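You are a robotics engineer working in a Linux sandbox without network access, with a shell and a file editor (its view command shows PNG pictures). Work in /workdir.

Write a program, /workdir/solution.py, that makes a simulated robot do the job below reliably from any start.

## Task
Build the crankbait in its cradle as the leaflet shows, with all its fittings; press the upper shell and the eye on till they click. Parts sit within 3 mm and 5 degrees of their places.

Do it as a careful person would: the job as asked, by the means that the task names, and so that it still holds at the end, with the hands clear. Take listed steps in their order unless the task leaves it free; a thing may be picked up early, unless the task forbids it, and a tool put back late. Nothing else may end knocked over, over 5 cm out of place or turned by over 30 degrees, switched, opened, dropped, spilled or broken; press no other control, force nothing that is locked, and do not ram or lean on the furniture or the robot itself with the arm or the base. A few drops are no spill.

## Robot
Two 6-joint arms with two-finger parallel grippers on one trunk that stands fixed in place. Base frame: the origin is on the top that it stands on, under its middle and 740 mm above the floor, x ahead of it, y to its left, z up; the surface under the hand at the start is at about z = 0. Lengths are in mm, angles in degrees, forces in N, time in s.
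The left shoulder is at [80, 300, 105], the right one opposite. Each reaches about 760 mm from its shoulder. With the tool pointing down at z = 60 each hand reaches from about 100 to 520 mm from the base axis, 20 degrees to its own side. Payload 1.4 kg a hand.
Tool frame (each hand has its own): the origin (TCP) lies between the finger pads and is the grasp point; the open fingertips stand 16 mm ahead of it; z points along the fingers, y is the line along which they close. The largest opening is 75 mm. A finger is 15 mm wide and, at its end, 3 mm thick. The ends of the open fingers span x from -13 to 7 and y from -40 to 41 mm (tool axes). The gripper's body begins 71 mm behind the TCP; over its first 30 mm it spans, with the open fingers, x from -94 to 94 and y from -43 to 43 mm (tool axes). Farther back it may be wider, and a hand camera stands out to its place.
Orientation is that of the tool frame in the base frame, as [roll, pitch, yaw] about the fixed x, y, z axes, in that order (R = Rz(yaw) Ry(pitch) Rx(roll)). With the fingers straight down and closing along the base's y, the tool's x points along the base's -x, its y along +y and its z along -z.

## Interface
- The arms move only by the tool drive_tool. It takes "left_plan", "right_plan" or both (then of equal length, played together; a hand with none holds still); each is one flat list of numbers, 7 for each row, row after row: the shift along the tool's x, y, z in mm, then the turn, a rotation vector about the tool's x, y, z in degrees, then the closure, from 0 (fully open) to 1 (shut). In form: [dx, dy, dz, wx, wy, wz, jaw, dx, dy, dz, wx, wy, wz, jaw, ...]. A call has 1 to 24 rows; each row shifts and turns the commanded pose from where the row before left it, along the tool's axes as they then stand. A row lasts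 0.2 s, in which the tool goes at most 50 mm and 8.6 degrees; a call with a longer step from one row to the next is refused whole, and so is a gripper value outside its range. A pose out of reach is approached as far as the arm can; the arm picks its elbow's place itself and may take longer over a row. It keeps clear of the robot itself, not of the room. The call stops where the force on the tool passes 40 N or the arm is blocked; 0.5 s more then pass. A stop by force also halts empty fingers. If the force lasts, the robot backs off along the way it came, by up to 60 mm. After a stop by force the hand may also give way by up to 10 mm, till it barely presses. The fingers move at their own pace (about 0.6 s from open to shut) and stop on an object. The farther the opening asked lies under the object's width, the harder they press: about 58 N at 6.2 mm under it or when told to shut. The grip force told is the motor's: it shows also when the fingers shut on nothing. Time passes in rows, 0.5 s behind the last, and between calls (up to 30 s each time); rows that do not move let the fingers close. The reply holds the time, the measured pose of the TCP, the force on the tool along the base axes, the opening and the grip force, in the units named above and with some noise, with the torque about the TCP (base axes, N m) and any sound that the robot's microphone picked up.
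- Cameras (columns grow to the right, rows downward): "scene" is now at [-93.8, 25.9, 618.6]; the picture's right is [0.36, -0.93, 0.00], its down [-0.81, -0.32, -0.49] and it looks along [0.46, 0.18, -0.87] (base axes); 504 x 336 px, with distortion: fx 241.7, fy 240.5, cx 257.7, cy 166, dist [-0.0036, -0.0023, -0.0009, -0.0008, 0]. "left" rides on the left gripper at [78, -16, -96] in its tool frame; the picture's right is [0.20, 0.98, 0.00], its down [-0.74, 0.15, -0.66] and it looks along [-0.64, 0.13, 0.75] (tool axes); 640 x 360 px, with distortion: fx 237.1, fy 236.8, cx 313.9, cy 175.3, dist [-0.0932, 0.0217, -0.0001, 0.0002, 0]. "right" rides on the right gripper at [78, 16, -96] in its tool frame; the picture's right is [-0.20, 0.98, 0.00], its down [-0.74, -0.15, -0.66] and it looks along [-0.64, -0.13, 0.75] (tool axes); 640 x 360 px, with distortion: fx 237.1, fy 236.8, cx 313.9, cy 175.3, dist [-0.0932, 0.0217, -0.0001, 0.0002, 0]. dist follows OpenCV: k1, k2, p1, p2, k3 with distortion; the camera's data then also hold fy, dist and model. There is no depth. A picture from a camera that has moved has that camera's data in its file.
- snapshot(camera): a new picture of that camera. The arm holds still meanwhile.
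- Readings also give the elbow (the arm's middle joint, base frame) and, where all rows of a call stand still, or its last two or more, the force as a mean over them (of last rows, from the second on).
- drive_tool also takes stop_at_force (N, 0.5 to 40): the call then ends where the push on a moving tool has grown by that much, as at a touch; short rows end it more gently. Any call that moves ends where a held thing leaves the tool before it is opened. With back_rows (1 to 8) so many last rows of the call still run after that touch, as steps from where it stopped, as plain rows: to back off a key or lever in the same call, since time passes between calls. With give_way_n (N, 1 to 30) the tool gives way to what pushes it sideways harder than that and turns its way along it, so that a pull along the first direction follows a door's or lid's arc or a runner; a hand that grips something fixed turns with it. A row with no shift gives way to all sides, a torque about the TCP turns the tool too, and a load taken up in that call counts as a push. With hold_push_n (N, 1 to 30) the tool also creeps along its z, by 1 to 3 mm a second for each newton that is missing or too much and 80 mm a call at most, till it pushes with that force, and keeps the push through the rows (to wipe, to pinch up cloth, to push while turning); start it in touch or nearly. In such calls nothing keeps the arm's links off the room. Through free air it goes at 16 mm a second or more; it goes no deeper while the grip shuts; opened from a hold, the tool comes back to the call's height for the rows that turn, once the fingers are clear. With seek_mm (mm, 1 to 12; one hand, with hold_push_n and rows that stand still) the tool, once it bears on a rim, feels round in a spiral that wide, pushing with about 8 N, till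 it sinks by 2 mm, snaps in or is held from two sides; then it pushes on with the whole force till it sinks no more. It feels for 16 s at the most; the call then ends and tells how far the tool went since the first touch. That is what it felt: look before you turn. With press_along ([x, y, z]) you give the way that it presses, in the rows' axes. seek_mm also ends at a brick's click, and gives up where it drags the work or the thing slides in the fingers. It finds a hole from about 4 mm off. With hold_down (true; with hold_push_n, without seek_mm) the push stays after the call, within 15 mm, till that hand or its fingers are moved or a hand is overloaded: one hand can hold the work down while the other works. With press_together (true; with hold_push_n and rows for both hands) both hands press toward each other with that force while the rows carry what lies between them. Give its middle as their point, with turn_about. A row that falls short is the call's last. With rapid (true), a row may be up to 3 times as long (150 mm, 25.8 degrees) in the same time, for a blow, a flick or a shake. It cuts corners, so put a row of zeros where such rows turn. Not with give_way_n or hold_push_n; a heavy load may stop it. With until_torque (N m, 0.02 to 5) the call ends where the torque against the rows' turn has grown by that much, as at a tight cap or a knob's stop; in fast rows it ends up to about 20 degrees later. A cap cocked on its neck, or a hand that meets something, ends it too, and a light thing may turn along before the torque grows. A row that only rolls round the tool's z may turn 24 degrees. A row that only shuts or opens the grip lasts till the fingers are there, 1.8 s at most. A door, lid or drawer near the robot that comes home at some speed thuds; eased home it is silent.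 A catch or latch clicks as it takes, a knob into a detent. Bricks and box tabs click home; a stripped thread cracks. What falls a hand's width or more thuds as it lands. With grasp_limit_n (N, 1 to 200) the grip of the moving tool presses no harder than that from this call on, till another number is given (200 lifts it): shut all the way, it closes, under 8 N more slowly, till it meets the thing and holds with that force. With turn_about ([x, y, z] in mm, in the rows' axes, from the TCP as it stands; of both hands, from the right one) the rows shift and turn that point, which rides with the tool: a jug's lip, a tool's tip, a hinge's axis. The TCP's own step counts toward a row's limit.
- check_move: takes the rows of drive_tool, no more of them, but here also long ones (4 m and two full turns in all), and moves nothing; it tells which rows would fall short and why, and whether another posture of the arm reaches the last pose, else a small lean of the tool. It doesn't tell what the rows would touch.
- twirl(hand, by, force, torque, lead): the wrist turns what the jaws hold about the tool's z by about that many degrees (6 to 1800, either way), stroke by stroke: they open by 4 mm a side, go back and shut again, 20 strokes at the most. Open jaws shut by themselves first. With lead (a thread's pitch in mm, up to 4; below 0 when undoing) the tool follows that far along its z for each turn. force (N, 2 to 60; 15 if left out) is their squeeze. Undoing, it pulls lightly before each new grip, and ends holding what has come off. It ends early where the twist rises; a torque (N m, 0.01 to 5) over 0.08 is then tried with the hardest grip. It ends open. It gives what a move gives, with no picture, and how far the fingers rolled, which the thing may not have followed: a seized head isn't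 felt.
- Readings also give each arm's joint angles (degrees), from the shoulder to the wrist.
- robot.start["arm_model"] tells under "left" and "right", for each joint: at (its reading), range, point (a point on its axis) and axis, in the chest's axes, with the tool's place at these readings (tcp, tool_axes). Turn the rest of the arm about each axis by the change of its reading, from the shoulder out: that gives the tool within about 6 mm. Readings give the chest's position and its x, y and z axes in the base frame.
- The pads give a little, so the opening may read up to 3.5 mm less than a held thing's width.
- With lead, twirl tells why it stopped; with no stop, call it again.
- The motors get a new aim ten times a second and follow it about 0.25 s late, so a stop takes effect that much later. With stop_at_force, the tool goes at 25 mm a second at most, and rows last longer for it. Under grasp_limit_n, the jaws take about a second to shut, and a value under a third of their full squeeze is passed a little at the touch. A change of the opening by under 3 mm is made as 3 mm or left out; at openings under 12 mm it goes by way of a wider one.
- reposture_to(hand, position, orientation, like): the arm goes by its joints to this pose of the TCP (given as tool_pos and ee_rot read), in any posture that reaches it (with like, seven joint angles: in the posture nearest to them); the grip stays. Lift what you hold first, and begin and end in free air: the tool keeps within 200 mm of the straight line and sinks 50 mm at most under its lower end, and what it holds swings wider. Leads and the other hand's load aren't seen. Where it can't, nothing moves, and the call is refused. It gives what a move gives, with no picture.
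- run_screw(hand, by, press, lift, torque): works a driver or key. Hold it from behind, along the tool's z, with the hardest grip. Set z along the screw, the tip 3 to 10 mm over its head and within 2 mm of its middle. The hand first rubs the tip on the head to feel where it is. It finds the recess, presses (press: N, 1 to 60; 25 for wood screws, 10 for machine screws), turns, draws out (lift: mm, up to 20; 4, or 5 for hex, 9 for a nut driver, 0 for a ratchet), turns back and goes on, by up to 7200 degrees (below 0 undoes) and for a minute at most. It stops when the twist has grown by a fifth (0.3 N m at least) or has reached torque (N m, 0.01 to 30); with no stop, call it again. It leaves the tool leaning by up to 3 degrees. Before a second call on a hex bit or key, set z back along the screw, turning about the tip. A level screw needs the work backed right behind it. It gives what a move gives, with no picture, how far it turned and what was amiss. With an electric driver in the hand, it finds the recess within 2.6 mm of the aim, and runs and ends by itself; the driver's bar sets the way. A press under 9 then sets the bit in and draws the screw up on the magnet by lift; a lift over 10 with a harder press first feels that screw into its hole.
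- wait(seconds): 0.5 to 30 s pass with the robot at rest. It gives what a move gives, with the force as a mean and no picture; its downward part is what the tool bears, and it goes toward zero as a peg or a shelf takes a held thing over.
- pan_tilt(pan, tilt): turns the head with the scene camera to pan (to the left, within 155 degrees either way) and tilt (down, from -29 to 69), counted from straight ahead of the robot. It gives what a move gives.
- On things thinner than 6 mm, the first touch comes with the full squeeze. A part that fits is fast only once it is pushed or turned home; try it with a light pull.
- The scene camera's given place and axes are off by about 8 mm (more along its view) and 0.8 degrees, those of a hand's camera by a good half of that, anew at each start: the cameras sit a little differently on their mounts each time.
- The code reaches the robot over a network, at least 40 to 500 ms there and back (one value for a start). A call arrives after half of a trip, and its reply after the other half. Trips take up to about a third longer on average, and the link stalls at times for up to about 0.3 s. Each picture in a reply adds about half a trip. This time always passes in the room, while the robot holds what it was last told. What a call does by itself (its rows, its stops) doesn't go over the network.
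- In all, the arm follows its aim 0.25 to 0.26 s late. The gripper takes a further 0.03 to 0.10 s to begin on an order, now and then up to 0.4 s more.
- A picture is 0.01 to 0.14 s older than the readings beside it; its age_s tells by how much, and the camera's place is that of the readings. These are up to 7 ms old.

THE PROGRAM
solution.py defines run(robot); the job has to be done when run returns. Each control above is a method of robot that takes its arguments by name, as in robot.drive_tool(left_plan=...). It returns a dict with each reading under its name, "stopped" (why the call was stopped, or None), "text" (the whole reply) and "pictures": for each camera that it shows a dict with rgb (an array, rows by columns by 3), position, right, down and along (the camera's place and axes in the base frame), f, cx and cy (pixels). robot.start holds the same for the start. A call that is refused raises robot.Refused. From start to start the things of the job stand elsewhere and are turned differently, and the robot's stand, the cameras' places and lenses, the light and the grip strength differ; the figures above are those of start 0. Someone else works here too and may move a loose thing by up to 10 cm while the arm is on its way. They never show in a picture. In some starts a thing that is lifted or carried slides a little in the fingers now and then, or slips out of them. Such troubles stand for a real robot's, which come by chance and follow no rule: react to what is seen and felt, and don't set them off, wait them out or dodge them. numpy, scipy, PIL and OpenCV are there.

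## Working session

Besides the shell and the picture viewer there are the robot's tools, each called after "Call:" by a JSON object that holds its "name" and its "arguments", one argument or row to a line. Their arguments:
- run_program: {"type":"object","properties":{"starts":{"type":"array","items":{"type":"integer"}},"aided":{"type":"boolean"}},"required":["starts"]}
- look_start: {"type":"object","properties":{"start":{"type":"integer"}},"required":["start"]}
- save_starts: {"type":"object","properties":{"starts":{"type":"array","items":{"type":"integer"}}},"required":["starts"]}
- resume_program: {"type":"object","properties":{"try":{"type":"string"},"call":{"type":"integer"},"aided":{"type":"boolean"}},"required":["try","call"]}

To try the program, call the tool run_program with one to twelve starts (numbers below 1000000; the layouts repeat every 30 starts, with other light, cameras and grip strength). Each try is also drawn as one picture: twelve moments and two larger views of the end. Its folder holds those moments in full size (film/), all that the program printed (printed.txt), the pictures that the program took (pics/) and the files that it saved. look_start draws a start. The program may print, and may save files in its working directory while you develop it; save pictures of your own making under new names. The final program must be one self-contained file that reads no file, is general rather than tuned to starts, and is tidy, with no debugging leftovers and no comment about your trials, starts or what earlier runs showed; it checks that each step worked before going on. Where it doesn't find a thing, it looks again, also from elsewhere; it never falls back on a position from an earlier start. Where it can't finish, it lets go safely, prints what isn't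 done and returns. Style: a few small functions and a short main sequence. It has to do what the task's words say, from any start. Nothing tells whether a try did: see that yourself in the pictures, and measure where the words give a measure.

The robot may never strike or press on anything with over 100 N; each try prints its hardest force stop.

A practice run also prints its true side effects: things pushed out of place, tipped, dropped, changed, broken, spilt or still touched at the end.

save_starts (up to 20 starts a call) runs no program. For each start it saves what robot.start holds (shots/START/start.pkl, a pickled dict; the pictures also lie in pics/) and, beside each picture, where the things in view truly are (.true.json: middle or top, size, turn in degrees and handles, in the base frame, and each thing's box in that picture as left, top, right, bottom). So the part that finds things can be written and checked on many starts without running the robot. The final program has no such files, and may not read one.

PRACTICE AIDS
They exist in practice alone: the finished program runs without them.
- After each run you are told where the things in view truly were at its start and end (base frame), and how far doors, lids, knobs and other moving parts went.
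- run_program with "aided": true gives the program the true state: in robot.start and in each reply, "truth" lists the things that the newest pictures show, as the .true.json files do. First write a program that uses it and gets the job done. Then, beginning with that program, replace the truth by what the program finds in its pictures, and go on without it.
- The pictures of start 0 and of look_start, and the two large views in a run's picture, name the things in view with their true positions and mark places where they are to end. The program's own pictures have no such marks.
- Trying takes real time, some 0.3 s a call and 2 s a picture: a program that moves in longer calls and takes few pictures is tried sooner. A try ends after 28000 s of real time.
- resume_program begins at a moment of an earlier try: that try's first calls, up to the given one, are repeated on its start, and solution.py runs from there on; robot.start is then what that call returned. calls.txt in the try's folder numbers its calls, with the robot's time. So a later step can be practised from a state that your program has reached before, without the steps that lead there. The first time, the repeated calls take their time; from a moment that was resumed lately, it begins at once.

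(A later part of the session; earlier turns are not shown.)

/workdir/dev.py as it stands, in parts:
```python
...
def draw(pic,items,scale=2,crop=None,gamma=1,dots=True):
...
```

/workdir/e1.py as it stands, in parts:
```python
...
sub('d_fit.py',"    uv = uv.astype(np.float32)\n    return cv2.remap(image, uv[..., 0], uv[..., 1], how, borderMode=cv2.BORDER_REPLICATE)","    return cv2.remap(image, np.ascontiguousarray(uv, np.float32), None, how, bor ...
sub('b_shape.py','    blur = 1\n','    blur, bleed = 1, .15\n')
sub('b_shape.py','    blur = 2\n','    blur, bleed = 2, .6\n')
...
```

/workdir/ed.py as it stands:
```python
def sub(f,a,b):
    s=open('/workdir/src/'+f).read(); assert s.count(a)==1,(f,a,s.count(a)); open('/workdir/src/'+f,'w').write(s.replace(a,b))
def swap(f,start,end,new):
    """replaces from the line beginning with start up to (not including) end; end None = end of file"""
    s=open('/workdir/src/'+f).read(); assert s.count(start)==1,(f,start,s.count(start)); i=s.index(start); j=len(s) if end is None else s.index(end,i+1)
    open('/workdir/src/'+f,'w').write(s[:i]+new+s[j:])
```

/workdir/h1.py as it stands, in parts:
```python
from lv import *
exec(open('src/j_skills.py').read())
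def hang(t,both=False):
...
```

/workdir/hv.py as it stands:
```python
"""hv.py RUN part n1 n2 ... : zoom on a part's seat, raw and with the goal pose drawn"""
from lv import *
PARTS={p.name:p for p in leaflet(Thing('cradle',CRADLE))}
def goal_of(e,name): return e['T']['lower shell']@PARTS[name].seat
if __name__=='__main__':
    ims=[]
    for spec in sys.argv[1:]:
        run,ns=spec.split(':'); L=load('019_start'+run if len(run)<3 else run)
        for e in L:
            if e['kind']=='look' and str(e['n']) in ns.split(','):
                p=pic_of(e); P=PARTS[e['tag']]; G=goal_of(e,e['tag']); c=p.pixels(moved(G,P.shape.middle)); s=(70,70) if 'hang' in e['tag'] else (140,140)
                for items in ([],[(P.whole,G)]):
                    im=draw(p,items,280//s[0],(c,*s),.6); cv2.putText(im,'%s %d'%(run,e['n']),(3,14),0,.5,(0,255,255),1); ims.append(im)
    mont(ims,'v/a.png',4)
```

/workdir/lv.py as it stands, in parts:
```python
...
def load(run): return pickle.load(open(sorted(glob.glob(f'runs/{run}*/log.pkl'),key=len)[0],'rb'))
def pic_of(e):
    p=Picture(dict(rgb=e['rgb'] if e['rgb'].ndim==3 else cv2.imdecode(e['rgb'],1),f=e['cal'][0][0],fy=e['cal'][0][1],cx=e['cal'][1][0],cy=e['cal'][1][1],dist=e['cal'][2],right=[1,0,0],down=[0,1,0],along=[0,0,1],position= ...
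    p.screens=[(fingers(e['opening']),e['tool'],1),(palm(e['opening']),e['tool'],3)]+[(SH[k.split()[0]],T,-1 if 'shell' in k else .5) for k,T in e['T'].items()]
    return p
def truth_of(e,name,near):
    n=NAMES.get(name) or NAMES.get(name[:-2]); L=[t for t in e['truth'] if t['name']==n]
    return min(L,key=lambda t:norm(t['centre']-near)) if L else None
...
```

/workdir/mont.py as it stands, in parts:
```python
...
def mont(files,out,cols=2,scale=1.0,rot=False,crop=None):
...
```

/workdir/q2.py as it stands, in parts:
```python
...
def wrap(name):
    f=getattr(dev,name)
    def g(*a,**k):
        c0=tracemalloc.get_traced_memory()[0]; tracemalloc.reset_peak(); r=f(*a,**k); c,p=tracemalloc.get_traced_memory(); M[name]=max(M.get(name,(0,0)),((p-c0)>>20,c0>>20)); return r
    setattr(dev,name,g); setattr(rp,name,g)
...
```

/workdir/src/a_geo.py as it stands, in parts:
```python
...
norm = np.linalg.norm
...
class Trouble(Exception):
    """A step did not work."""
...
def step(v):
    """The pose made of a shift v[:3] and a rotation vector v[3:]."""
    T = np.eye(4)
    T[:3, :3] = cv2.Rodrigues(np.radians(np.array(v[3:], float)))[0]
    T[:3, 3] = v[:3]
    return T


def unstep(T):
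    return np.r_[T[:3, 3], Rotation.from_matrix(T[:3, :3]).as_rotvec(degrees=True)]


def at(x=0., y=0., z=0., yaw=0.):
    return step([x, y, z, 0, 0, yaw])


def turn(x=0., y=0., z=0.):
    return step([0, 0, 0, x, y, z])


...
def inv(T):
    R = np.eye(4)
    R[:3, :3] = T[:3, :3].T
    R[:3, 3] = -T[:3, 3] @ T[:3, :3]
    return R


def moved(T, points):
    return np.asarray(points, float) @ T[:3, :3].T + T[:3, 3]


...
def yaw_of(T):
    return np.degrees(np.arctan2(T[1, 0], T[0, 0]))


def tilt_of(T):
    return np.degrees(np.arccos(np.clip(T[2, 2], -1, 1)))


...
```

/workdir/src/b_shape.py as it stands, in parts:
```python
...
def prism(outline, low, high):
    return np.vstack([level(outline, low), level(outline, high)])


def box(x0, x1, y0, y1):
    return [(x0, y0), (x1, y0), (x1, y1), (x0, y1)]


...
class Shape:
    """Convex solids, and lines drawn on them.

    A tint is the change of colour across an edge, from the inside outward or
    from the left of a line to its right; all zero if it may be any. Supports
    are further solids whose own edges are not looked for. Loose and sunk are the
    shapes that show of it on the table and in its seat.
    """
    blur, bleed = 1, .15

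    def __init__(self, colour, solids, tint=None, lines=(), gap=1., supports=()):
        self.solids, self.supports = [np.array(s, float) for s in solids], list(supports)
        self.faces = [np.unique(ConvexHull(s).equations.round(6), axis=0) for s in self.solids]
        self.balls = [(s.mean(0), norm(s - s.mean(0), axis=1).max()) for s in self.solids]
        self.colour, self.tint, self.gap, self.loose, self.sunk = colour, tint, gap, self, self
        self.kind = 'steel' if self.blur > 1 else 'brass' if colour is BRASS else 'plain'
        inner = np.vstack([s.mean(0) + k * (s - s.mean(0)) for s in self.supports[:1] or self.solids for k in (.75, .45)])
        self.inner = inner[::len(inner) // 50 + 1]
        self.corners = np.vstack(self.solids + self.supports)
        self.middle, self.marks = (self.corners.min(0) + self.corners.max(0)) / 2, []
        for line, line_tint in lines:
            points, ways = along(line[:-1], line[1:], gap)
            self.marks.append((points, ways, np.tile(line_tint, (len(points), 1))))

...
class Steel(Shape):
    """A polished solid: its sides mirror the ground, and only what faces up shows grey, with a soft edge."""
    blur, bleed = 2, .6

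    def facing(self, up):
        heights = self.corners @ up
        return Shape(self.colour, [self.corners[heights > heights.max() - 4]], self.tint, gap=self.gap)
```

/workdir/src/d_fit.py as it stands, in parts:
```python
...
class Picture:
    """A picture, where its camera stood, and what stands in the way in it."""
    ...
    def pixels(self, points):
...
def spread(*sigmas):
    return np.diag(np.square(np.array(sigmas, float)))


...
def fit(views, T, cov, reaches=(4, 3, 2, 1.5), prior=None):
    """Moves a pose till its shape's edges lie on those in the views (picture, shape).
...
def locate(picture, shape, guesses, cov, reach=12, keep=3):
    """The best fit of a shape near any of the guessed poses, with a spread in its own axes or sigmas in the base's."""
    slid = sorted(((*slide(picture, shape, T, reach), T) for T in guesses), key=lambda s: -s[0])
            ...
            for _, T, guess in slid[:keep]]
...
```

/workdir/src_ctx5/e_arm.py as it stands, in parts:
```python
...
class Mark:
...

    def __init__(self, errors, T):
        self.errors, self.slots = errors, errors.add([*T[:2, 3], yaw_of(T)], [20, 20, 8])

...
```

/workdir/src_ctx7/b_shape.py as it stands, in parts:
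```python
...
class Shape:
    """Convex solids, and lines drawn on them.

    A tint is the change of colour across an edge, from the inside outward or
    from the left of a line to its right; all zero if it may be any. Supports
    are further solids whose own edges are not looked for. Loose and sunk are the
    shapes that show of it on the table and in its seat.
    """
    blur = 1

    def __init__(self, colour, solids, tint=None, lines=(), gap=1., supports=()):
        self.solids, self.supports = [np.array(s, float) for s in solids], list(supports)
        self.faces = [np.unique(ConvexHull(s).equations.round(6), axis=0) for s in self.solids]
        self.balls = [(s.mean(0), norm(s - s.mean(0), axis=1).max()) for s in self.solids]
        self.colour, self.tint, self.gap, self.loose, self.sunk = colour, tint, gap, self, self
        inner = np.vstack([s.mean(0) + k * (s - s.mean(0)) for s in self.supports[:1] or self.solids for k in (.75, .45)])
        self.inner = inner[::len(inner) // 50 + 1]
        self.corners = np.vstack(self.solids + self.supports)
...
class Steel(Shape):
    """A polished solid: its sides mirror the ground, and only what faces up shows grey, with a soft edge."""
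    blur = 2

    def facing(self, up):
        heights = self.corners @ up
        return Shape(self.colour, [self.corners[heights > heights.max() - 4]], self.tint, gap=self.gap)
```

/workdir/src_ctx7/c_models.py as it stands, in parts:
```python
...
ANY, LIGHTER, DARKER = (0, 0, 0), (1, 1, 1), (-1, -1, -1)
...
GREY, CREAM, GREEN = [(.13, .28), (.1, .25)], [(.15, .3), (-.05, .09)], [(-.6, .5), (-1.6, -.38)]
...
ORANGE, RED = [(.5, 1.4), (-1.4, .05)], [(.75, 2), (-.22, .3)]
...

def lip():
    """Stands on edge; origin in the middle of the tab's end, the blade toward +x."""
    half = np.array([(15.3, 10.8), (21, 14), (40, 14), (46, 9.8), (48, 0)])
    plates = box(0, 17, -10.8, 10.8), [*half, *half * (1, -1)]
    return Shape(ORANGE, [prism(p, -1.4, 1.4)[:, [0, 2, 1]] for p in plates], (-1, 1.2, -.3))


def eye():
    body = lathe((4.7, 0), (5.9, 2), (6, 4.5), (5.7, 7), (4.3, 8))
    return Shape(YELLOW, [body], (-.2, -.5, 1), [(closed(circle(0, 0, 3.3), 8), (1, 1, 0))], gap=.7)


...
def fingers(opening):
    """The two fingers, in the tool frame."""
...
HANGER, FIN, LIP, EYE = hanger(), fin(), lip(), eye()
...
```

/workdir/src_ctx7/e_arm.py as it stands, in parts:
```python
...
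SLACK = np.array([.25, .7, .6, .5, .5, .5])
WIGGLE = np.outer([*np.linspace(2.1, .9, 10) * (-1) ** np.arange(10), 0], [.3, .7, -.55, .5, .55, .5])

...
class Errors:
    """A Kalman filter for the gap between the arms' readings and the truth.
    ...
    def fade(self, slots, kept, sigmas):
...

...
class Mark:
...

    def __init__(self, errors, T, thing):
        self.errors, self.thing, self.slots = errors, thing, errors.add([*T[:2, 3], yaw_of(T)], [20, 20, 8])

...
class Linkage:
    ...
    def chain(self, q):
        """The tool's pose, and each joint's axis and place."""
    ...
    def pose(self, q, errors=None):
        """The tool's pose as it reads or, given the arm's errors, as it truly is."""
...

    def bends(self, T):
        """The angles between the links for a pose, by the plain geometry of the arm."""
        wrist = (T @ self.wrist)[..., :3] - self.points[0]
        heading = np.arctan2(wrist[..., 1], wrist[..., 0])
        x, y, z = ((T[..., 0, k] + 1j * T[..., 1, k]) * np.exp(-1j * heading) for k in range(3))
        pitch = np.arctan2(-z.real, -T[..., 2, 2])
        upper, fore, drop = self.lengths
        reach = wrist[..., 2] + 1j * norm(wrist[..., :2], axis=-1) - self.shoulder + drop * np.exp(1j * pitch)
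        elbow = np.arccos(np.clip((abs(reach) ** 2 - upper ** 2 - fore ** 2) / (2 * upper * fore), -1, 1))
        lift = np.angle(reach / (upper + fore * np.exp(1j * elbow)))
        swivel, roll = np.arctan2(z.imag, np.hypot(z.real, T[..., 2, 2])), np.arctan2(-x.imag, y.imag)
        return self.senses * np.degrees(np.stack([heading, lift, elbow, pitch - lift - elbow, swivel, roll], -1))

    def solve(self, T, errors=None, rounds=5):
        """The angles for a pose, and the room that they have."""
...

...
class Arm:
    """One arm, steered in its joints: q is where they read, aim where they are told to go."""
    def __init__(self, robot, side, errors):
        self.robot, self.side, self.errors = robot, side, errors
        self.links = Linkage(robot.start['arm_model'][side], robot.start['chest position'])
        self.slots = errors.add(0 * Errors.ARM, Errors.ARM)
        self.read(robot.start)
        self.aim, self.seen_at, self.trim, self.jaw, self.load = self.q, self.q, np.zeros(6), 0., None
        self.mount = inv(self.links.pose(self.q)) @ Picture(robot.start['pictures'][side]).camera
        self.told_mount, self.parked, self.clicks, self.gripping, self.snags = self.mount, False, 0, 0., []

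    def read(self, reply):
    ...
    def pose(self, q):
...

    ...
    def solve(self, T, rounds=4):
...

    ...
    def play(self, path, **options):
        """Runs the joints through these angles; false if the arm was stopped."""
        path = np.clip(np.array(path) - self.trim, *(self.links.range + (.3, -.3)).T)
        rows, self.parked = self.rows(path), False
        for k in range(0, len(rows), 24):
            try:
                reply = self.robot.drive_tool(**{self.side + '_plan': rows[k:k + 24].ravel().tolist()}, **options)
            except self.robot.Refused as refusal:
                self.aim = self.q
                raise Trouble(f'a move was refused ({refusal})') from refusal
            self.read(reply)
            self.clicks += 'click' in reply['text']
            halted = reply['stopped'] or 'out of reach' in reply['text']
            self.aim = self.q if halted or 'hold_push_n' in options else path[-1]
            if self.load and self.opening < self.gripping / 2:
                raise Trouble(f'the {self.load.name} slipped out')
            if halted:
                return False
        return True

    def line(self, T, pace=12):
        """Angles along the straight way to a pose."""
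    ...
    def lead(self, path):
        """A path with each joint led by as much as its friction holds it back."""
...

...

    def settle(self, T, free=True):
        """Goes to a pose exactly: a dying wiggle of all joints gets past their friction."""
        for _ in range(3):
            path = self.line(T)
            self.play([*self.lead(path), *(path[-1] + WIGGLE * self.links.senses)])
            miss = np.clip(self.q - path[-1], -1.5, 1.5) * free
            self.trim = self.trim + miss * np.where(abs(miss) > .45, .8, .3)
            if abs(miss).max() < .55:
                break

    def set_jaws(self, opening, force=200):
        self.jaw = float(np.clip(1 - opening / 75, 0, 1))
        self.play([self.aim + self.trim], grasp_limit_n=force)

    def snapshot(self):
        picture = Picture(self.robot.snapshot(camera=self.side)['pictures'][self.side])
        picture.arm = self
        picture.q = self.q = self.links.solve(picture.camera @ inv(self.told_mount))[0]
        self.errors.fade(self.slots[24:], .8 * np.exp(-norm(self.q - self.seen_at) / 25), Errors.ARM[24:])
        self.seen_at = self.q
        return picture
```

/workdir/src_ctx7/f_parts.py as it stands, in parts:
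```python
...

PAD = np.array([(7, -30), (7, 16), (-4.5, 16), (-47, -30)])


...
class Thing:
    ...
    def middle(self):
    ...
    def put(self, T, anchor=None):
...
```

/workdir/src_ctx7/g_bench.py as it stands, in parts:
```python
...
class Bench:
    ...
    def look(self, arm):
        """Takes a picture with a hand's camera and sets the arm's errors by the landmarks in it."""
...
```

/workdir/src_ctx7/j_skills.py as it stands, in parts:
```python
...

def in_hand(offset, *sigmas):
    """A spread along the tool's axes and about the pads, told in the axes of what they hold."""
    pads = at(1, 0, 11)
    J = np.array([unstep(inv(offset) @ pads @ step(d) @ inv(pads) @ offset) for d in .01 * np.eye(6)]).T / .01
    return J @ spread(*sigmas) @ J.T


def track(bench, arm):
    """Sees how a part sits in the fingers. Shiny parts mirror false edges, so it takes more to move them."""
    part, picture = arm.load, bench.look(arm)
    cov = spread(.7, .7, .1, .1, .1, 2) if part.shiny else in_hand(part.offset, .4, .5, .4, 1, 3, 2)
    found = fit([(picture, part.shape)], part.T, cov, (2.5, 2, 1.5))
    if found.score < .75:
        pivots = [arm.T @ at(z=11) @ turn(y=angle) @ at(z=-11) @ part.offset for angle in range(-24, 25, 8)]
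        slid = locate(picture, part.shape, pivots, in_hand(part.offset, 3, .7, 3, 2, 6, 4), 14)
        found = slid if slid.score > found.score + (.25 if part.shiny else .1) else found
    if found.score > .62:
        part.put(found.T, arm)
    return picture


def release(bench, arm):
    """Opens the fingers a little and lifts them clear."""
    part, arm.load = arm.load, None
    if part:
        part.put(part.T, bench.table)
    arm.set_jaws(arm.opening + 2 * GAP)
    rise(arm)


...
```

```bash
cd /workdir; cat > q5.py <<'E'
from iv import *
pairs=[]
for s in (0,5,2,7,13,17,21):
    L=[e for e in load(f'019_start{s}') if e['kind']=='look']
    for a,b in zip(L,L[1:]):
        if not all('examine' in e['where'] for e in(a,b)) or a['tag']!=b['tag'] or 'hang' not in a['tag']: continue
        P=PARTS[a['tag']]; G=goal_of(b,a['tag']); c=[x for x in b['truth'] if x['name']=='lure cradle']; t=truth_of(b,a['tag'],G[:3,3])
        if not c or not t: continue
        C=at(*c[0]['centre'][:2],0,c[0]['yaw'])@at(-12,0,24); d=moved(inv(C),t['centre'])-moved(P.seat,P.whole.middle)
        if norm(d)>8: continue
        for e in(a,b): e['T'][e['tag']]=goal_of(e,e['tag'])
        pairs.append((s,b['n'],t['tilt'],G,pic_of(a),pic_of(b)))
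np.set_printoptions(precision=1)
ims=[]
for name,tint,bleed,blur in [('lines',None,.15,1),('lines',None,.5,1),('lines',None,1,1),('both',ANY,.5,1)]:
    HANGER.tint,HANGER.bleed=tint,bleed; R=[]
    for s,n,t,G,a,b in pairs:
        f=fit([(a,HANGER),(b,HANGER)],G,spread(1,1,2,4,4,3)); D=inv(G)@f.T; R.append([t,*(moved(D,HANGER.middle)-HANGER.middle),D[2,3],*unstep(D)[3:],f.score*10])
        if name=='both' and t==0 and len(ims)<16: ims+=[draw(p,[(HANGER,G)],4,(p.pixels(moved(G,HANGER.middle)),70,60),.8) for p in(a,b)]
    R=np.array(R); k=R[:,0]<3; print(name,bleed,'mean',R[k,1:].mean(0),'sd',R[k,1:].std(0),'max',abs(R[k,1:]).max(0)); print('   bad',R[~k&(R[:,0]<40)].round(1).tolist(),'tipped best score',R[R[:,0]>40,-1].max())
mont(ims,'v/a.png',4)
E
python3 q5.py | head -20
```

```text
lines 0.15 mean [ 0.1  0.1  0.5  0.7  1.  -1.7 -0.9  7.2] sd [0.4 0.4 0.5 0.9 2.7 1.9 0.9 0.8] max [0.7 0.6 1.2 2.  4.5 5.4 3.4 9. ]
   bad [[24.0, -0.9, -0.2, 2.2, 3.2, 5.5, -4.7, -1.0, 6.1], [18.0, -0.1, 0.5, 2.9, 3.2, 1.9, 9.8, -1.7, 8.2]] tipped best score 5.7106446821814885
lines 0.5 mean [ 0.1  0.1  0.5  0.8  1.3 -1.6 -0.9  7.3] sd [0.4 0.4 0.5 0.8 2.5 1.5 0.9 0.8] max [0.7 0.6 1.3 2.1 4.9 4.7 3.5 9. ]
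   bad [[24.0, -0.8, -0.2, 2.1, 3.1, 5.4, -6.5, -1.3, 6.1], [18.0, -0.1, 0.5, 2.9, 3.2, 1.9, 9.9, -1.7, 8.2]] tipped best score 6.003831874911927
lines 1 mean [ 0.1  0.1  0.5  0.8  1.3 -1.6 -0.9  7.3] sd [0.4 0.4 0.5 0.8 2.5 1.5 0.9 0.8] max [0.7 0.6 1.3 2.1 5.  4.6 3.5 8.9]
   bad [[24.0, -0.8, -0.2, 2.1, 3.1, 5.3, -6.6, -1.3, 6.1], [18.0, -0.1, 0.5, 2.9, 3.2, 1.9, 9.9, -1.7, 8.2]] tipped best score 6.008570363504527
both 0.5 mean [ 0.1  0.   0.6  1.   2.1 -1.6 -0.9  6.9] sd [0.4 0.4 0.5 0.9 3.  3.  1.  0.8] max [0.7 0.6 1.4 3.  8.5 6.4 3.4 8.4]
   bad [[24.0, -0.9, -0.4, 2.1, 3.2, 6.0, -3.4, -0.9, 5.9], [18.0, -0.1, 0.5, 2.7, 3.0, 1.6, 10.0, -2.5, 8.1]] tipped best score 5.9289667700203434
```

View /workdir/v/a.png

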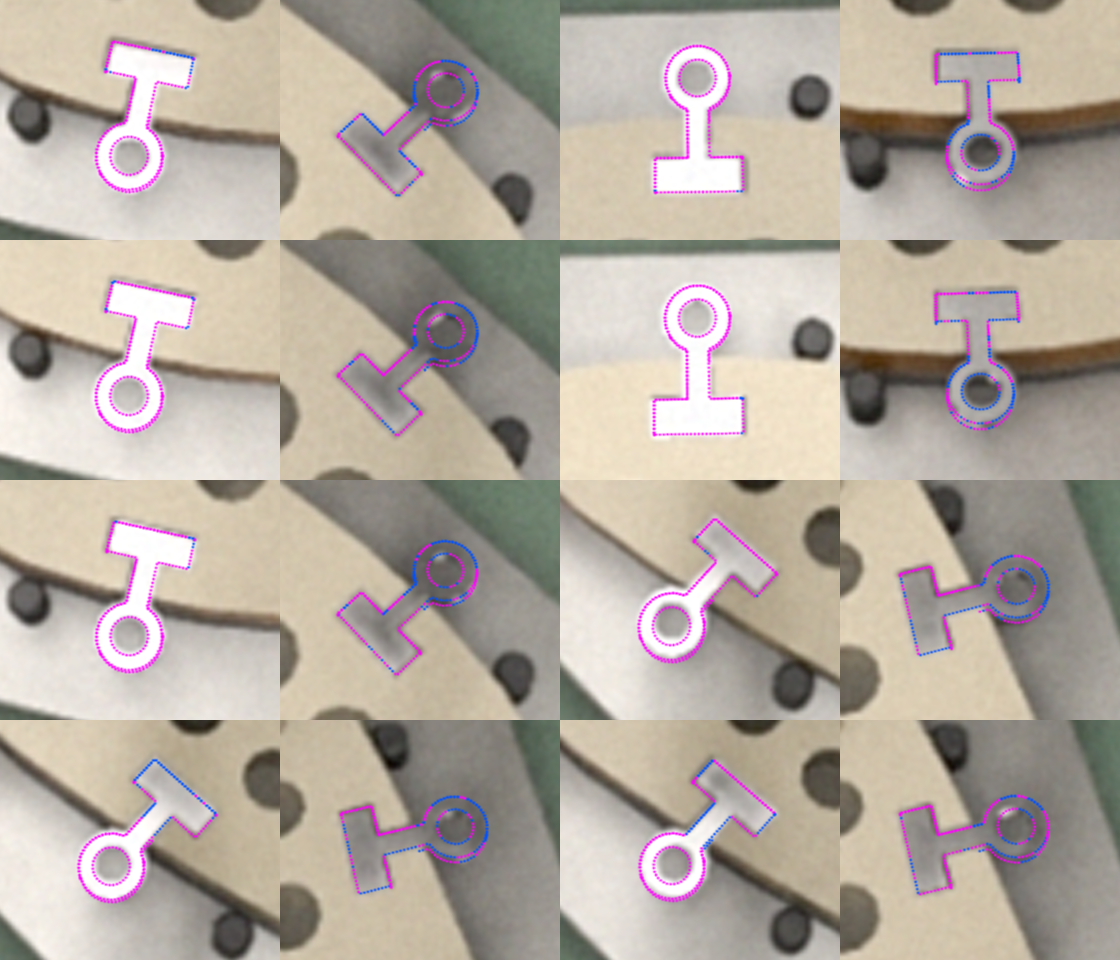

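```bash
cd /workdir; cat > q6.py <<'E'
from iv import *
ims=[]
for s in (0,7,17,21):
    L=[e for e in load(f'019_start{s}') if e['kind']=='look' and e['tag']=='lip' and e['where'].startswith(('track','watch'))]
    print(s,[e['n'] for e in L])
    for e in L[1::max(1,len(L)//3)][:3]:
        p=pic_of(e); T=e['T']['lip']; c=p.pixels(moved(T,LIP.middle))
        im=draw(p,[],3,(c,130,100),.8); cv2.putText(im,'%s %d'%(s,e['n']),(3,14),0,.5,(0,255,255),1); ims.append(im)
mont(ims,'v/a.png',3)
E
python3 q6.py | cut -c1-200
```

```text
0 [454, 456, 460, 463, 465, 503, 505, 507, 510, 513, 515]
7 [297, 299, 301, 303, 305, 308, 310, 312]
17 [431, 433, 435, 437, 439, 442, 444, 446, 462, 464, 466, 468, 471, 473, 475]
21 [305, 307, 309, 311, 313, 316, 318, 321, 323, 325, 327, 330, 332, 335, 337, 339, 341, 344, 346, 349, 351]
```

View /workdir/v/a.png

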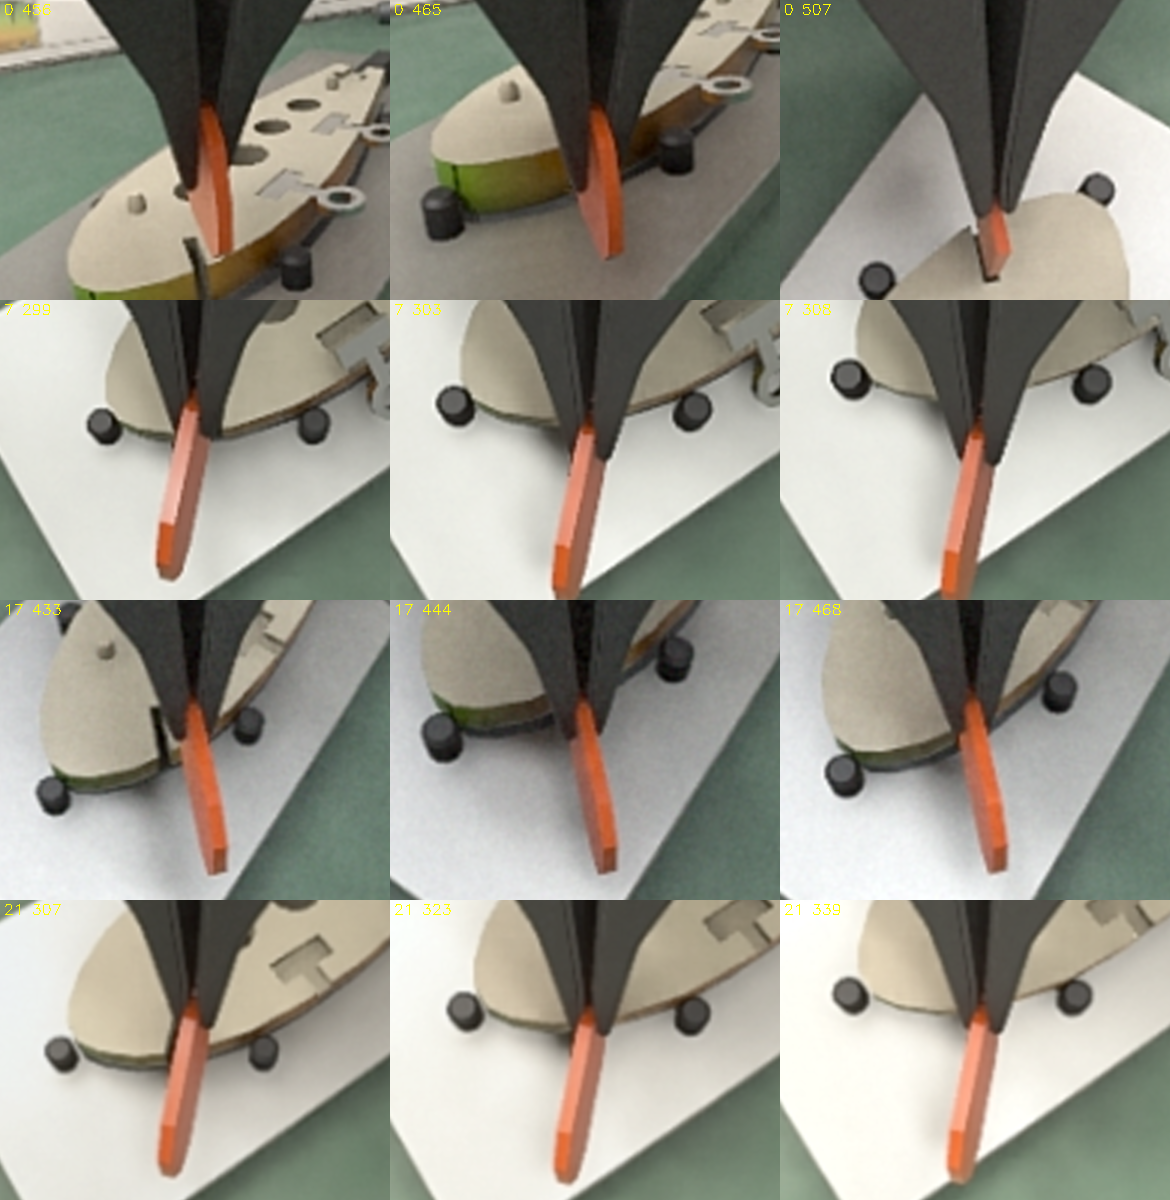

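```bash
cd /workdir; cat > e2.py <<'E'
from ed import *
# ---- models
swap('c_models.py','def lip():','def eye','''def lip():
    """Stands on edge; origin in the middle of the tab's end, the blade toward +x."""
    half = np.array([(15.3, 10.8), (21, 14), (40, 14), (46, 9.8), (48, 0)])
    plates = box(0, 17, -10.8, 10.8), [*half, *half * (1, -1)]
    creases = [(np.array([(x, -1.1, z * side), (x, 1.1, z * side)]), ANY)
               for x, z in [(0, 10.8), *half[1:]] for side in (1, -1)]
    return Shape(ORANGE, [prism(p, -1.4, 1.4)[:, [0, 2, 1]] for p in plates], (-1, 1.2, -.3), 2 * creases)


''')
sub('b_shape.py','    blur, bleed = 1, .15\n','    blur = 1\n')
sub('b_shape.py','    blur, bleed = 2, .6\n','    blur = 2\n')
sub('b_shape.py',"        inner = np.vstack(","        self.bleed = .55 if colour is GREY and gap < 1 else .15\n        inner = np.vstack(")
# ---- arm
sub('e_arm.py',"WIGGLE = ","STIFFNESS = 1000 * np.radians([85, 85, 85, 9, 10, 10])\nWIGGLE = ")
sub('e_arm.py',"    def __init__(self, errors, T, thing):\n        self.errors, self.thing, self.slots = errors, thing, errors","    def __init__(self, errors, T):\n        self.errors, self.slots = errors, errors")
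sub('e_arm.py','''    def bends(self, T):''','''    def strain(self, q, point, force):
        """How far the soft joints must be told past their place for a point of the tool to push with a force."""
        T, axes, points = self.chain(q)
        return np.cross(axes, (T @ [*point, 1])[..., None, :3] - points) @ force / STIFFNESS

    def bends(self, T):''')
sub('e_arm.py','''        self.told_mount, self.parked, self.clicks, self.gripping, self.snags = self.mount, False, 0, 0., []
''','''        self.told_mount, self.told_sums = self.mount, np.c_[.02 * np.eye(6), np.zeros(6)]
        self.parked, self.clicks, self.gripping, self.snags = False, 0, 0., []
''')
sub('e_arm.py','''            self.aim = self.q if halted or 'hold_push_n' in options else path[-1]
            if self.load and self.opening < self.gripping / 2:
                raise Trouble(f'the {self.load.name} slipped out')
''','''            self.aim = self.q if halted else path[-1]
            if self.load and (self.opening < self.gripping / 2 or 'left the tool' in str(reply['stopped'])):
                part, self.load = self.load, None
                part.put(at(z=12 - part.middle[2]) @ part.T)
                raise Trouble(f'the {part.name} slipped out')
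''')
swap('e_arm.py','    def settle(','    def set_jaws','''    def settle(self, T):
        """Goes to a pose in free air exactly: a dying wiggle of all joints gets past their friction."""
        for _ in range(3):
            path = self.line(T)
            self.play([*self.lead(path), *(path[-1] + WIGGLE * self.links.senses)])
            miss = np.clip(self.q - path[-1], -1.5, 1.5)
            self.trim = np.clip(self.trim + miss * np.where(abs(miss) > .45, .8, .3), -2, 2)
            if abs(miss).max() < .55:
                break

    def bear(self, point, *stages):
        """Goes through stages (pose, force, rows), while a point of the tool pushes with that force."""
        path, last = [], self.q
        for T, force, count in stages:
            q = self.line(T)[-1]
            q = q + self.links.strain(q, point, force)
            path.extend(np.linspace(last, q, count + 1)[1:])
            last = q
        return self.play(self.lead(np.array(path)))

''')
swap('e_arm.py','    def snapshot(self):',None,'''    def snapshot(self):
        """A picture. The joints creep, so they are read anew from the camera's told place, less its steady offset."""
        picture = Picture(self.robot.snapshot(camera=self.side)['pictures'][self.side])
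        told, read = picture.camera @ inv(self.told_mount), self.links.pose(self.q)
        axes = np.c_[np.eye(3), read[:3, :3]]
        self.told_sums += axes.T @ np.c_[axes, (told - read)[:3, 3]]
        told[:3, 3] -= axes @ np.linalg.solve(self.told_sums[:, :6], self.told_sums[:, 6])
        picture.arm, picture.q = self, self.links.solve(told)[0]
        self.errors.fade(self.slots[24:], .8 * np.exp(-norm(picture.q - self.seen_at) / 25), Errors.ARM[24:])
        self.q = self.seen_at = picture.q
        return picture
''')
swap('j_skills.py','def in_hand(','def release','''def in_hand(offset, *sigmas):
    """A spread along the tool's axes and about the pads, told in the axes of what they hold."""
    J = np.array([unstep(inv(offset) @ PADS @ step(d) @ inv(PADS) @ offset) for d in .01 * np.eye(6)]).T / .01
    return J @ spread(*sigmas) @ J.T


def clamped(part, swing=0):
    """A part's pose in the tool frame as the pads allow it: slid along them or swung about them, and no more."""
    slip = unstep(inv(PADS) @ part.offset @ part.grip.T @ PADS) * [1, 0, 1, 0, 1, 0]
    return PADS @ turn(y=swing) @ step(slip) @ inv(PADS) @ inv(part.grip.T)


def track(bench, arm):
    """Sees how a part sits in the fingers. Slugs mirror false edges, so it takes more to move them."""
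    part, picture = arm.load, bench.look(arm)
    twist = 1 if part.shape is LIP else 3
    cov = in_hand(part.offset, *((.7, .7, .1, .1, .1, 1) if part.slug else (.3, .5, .3, 1, 3, twist)))
    found = fit([(picture, part.shape)], part.T, cov, (2.5, 2, 1.5), arm.T @ clamped(part))
    if found.score < .85:
        swung = [arm.T @ clamped(part, swing) for swing in range(-24, 25, 8)]
        slid = locate(picture, part.shape, swung, in_hand(part.offset, 2.5, .5, 2.5, 1, 6, twist), 10)
        found = slid if slid.score > found.score + (.25 if part.slug else .08) else found
    if found.score > (.62 if part.slug else .5):
        part.put(found.T, arm)
    return picture


''')
sub('f_parts.py',"PAD = np.array([(7, -30), (7, 16), (-4.5, 16), (-47, -30)])\n","PAD, PADS = np.array([(7, -30), (7, 16), (-4.5, 16), (-47, -30)]), at(1, 0, 11)\n")
E
python3 e2.py; cat > q7.py <<'E'
from iv import *
import dev,types
ns=types.SimpleNamespace; np.set_printoptions(precision=1)
def run(tag,starts,verbose):
  R=[]
  for s in starts:
    L=[e for e in load(f'019_start{s}') if e['kind']=='look' and e['tag'].startswith(tag) and e['where'].startswith(('track','watch'))]; P=None
    for e in L:
        arm=Arm.__new__(Arm); arm.pose=lambda q,e=e: e['tool']; arm.q=0
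        if e['where'].endswith('<pick'):
            P=PARTS[e['tag']]; P.offset=inv(e['tool'])@e['T'][e['tag']]
            P.grip=min(P.grips,key=lambda g: norm(unstep(P.offset@g.T)*[1,5,1,5,1,5]))
        if P is None: continue
        P.anchor=arm; arm.load=P; old=e['T'][e['tag']]; e['T'][e['tag']]=P.T; pic=pic_of(e); S=[]
        _f=dev.fit
        def fit_(*a,**k): f=_f(*a,**k); S.append(f.score); return f
        dev.fit=fit_; track(ns(look=lambda a:pic),arm); dev.fit=_f
        c=[x for x in e['truth'] if x['name']=='lure cradle']; t=truth_of(e,e['tag'],P.middle)
        if not t: continue
        d=np.full(3,np.nan); do=d; dy=np.nan
        if c and 'cradle' in e['seen']:
            C=at(*c[0]['centre'][:2],0,c[0]['yaw'])@at(-12,0,0); K=e['T']['cradle']@inv(C); d=P.T[:3,:3].T@(P.middle-moved(K,t['centre'])); do=P.T[:3,:3].T@(moved(old,P.whole.middle)-moved(K,t['centre'])); dy=wrap(yaw_of(P.T)-yaw_of(K)-t['yaw'])
        R.append([*d,dy,tilt_of(P.T)-t['tilt'],*do,tilt_of(old)-t['tilt'],S[0]*10])
        if verbose and (norm(d)>verbose or abs(R[-1][4])>3.5): print(s,e['n'],e['where'][-8:],'d',d,'yaw%.1f tilt %.0f/%d'%(dy,tilt_of(P.T),t['tilt']),'s%.2f %.2f'%(S[0],max(S)),unstep(inv(PADS)@P.offset@P.grip.T@PADS))
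  R=np.array(R); print(tag,len(R),'mean',np.nanmean(R,0),'\n   sd',np.nanstd(R,0))
for tag in sys.argv[2:]: run(tag,(0,2,5,7,13,17,21),float(sys.argv[1]))
E
python3 q7.py 2.2 hanger fin | sed 's/  */ /g' | head -50
```

```text
0 182 <work_in d [ 0.7 -1.3 -2.7] yaw-1.0 tilt 5/1 s0.77 0.92 [-1.6 0.2 1.4 -0.1 -5.6 1.9]
0 277 399<pick d [0.4 0. 3.1] yaw1.4 tilt 5/2 s0.65 0.67 [ 0.7 -0.4 -0.2 -0. 1.9 0.9]
0 279 9<insert d [0.4 0.2 3.4] yaw1.0 tilt 4/3 s0.66 0.66 [ 0.6 -0.4 -0.1 -0. 3.1 0.9]
0 281 <line_up d [-0.2 -0.3 2.9] yaw1.2 tilt 3/3 s0.67 0.67 [ 0.6 -0.6 -0.1 -0. 2.4 1.4]
0 283 <line_up d [-0.2 0.3 2.6] yaw1.3 tilt 2/3 s0.68 0.69 [ 0.5 -0.5 -0.1 -0.1 1.6 1.2]
0 285 <line_up d [-0.1 0.2 2.9] yaw1.3 tilt 1/3 s0.66 0.67 [ 0.5 -0.4 -0. -0.1 0.8 1. ]
0 288 <work_in d [-0.3 -0.4 2.4] yaw0.8 tilt 8/6 s0.95 0.95 [ 0.2 -0.4 -0. 0.4 6.7 0.7]
0 293 <line_up d [0.2 0.2 2.5] yaw0.9 tilt 6/6 s0.93 0.93 [ 0. -0.3 0.1 0.4 5.9 0.4]
0 436 <hook_in d [ 0.5 -0.3 0.5] yaw0.1 tilt 1/9 s0.60 0.66 [ 0.5 -0.1 1. -0.1 -1.9 0.5]
5 105 399<pick d [-1.4 -0.2 -0.2] yaw0.8 tilt 1/5 s0.73 0.76 [ 0.9 0.3 -1.3 -0.1 -0.9 1.4]
7 118 <line_up d [-0.1 -0.2 -0.8] yaw-0.4 tilt 2/11 s0.66 0.69 [-0.8 -0.4 0.4 0. -4.7 -2.4]
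7 122 <line_up d [ 0.6 0.4 -1.3] yaw-2.0 tilt 1/11 s0.60 0.66 [-0.6 0.2 0.5 0.2 -5.2 0.1]
7 125 <work_in d [-0.1 0.2 3.4] yaw0.5 tilt 36/19 s0.54 0.73 [ 0.6 0.2 0.4 0.4 -39.2 -2.6]
7 206 <work_in d [-0.6 1.2 -0.6] yaw-2.0 tilt 1/9 s0.13 0.48 [-0.5 -0.5 -0.1 1. -0.9 1.5]
13 159 set_down d [-1.6 1.3 1. ] yaw0.1 tilt 3/3 s0.77 0.79 [ 0. 0.1 -0.2 -0.2 -3.4 2.1]
13 178 399<pick d [-1.9 1.5 0.1] yaw-0.8 tilt 1/0 s0.91 0.91 [ 0.2 0.1 1.5 -0. -0.7 -0.4]
13 203 399<pick d [-0.2 0.6 1.9] yaw1.1 tilt 5/1 s0.56 0.57 [ 2.3 -0.3 0.7 -0.1 1.5 3.2]
13 205 9<insert d [-1. 0.6 2.5] yaw0.8 tilt 5/1 s0.59 0.60 [ 2.4 -0.3 0.7 0.1 4.1 3.3]
13 211 <line_up d [-1.4 0.6 2. ] yaw1.1 tilt 4/2 s0.61 0.61 [ 2.4 -0.3 0.6 -0.2 3.7 3.1]
13 214 <work_in d [-0.7 0.8 2.1] yaw-0.1 tilt 5/4 s0.73 0.74 [ 2.3 -0.3 0.5 -0.5 3.9 2.9]
13 219 <line_up d [-0.8 0.2 2.1] yaw0.2 tilt 5/2 s0.74 0.74 [ 2.3 -0.4 0.4 -0.4 5.2 2.8]
13 221 <line_up d [-0.5 0.6 2.4] yaw0.5 tilt 5/3 s0.67 0.67 [ 2.4 -0.3 0.3 -0.5 5.1 2.6]
13 223 <line_up d [-1. 1.1 2.6] yaw0.4 tilt 6/3 s0.68 0.68 [ 2.5 -0.4 0.2 -0.4 5.8 2.7]
13 226 <work_in d [-1. 2.1 2.5] yaw1.0 tilt 14/11 s0.87 0.87 [ 2.9 -0.5 0.4 0.8 13.4 1.5]
13 242 399<pick d [-0.6 1.1 2.6] yaw1.1 tilt 6/3 s0.59 0.60 [ 1. -0.1 0.7 0. 0.9 -0.9]
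13 244 9<insert d [-0.7 1. 2.7] yaw0.3 tilt 2/4 s0.61 0.61 [ 1. -0.3 0.7 0.1 1.4 -0.2]
13 246 <line_up d [-1. 0.5 2.9] yaw0.3 tilt 0/5 s0.61 0.61 [ 0.9 -0.3 0.8 0. 0.4 -0.2]
13 248 <line_up d [-0.5 0.5 2.6] yaw0.0 tilt 1/5 s0.61 0.62 [ 0.9 -0.3 0.8 0.1 0.8 -0.1]
13 250 <line_up d [-0.4 0.7 2.4] yaw0.9 tilt 0/5 s0.61 0.61 [ 0.9 -0.3 0.9 0. 0.4 -0.2]
17 134 399<pick d [-2.8 -0.3 -0. ] yaw1.8 tilt 0/2 s0.46 0.46 [ 0.8 -0. -1. -0. -0.1 -0. ]
17 146 399<pick d [-2.3 -0.2 -0.2] yaw-1.0 tilt 0/1 s0.81 0.81 [ 0.4 0.1 -0.5 -0.1 0.1 0.9]
17 171 399<pick d [ 1.6 -2.2 -1. ] yaw-0.5 tilt 1/1 s0.56 0.57 [-0.2 0. 0.3 0.1 -1. -0.7]
17 173 set_down d [ 1.2 -2. -0.5] yaw0.1 tilt 1/1 s0.62 0.64 [-0.1 0. 0.3 0.1 -0.9 -0.5]
17 175 set_down d [ 2.6 -3.1 -0.7] yaw-0.2 tilt 0/0 s0.66 0.68 [-0.1 0. 0.2 0.1 -0.8 -0.7]
21 174 set_down d [-1.1 -0.9 1.9] yaw0.5 tilt 2/4 s0.99 0.99 [-0.7 -0.2 -1.6 -0.2 -2. 1.7]
hanger 167 mean [-0.1 0.1 0.6 0.3 -0.3 -0.2 0.1 0.4 -2.3 8. ] 
 sd [0.7 0.8 1.1 0.8 2.5 0.8 0.8 1.1 3.5 1.3]
7 389 99<watch d [ 0.6 -1. 2.1] yaw1.3 tilt 6/2 s0.59 0.63 [-0.3 -0.1 -0.3 -0.4 -7.3 -2.3]
17 504 99<watch d [ 1.3 -1.6 -3. ] yaw-0.5 tilt 3/0 s0.81 0.92 [-0.9 -0.4 0.2 -0.2 -3.1 -0.4]
fin 27 mean [ 0.2 -0.3 -0.5 -0.1 0.5 0.2 -0.3 -0.7 -0.2 7.8] 
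 sd [0.4 0.6 1. 0.5 1.2 0.3 0.6 0.4 0.7 1.2]
```

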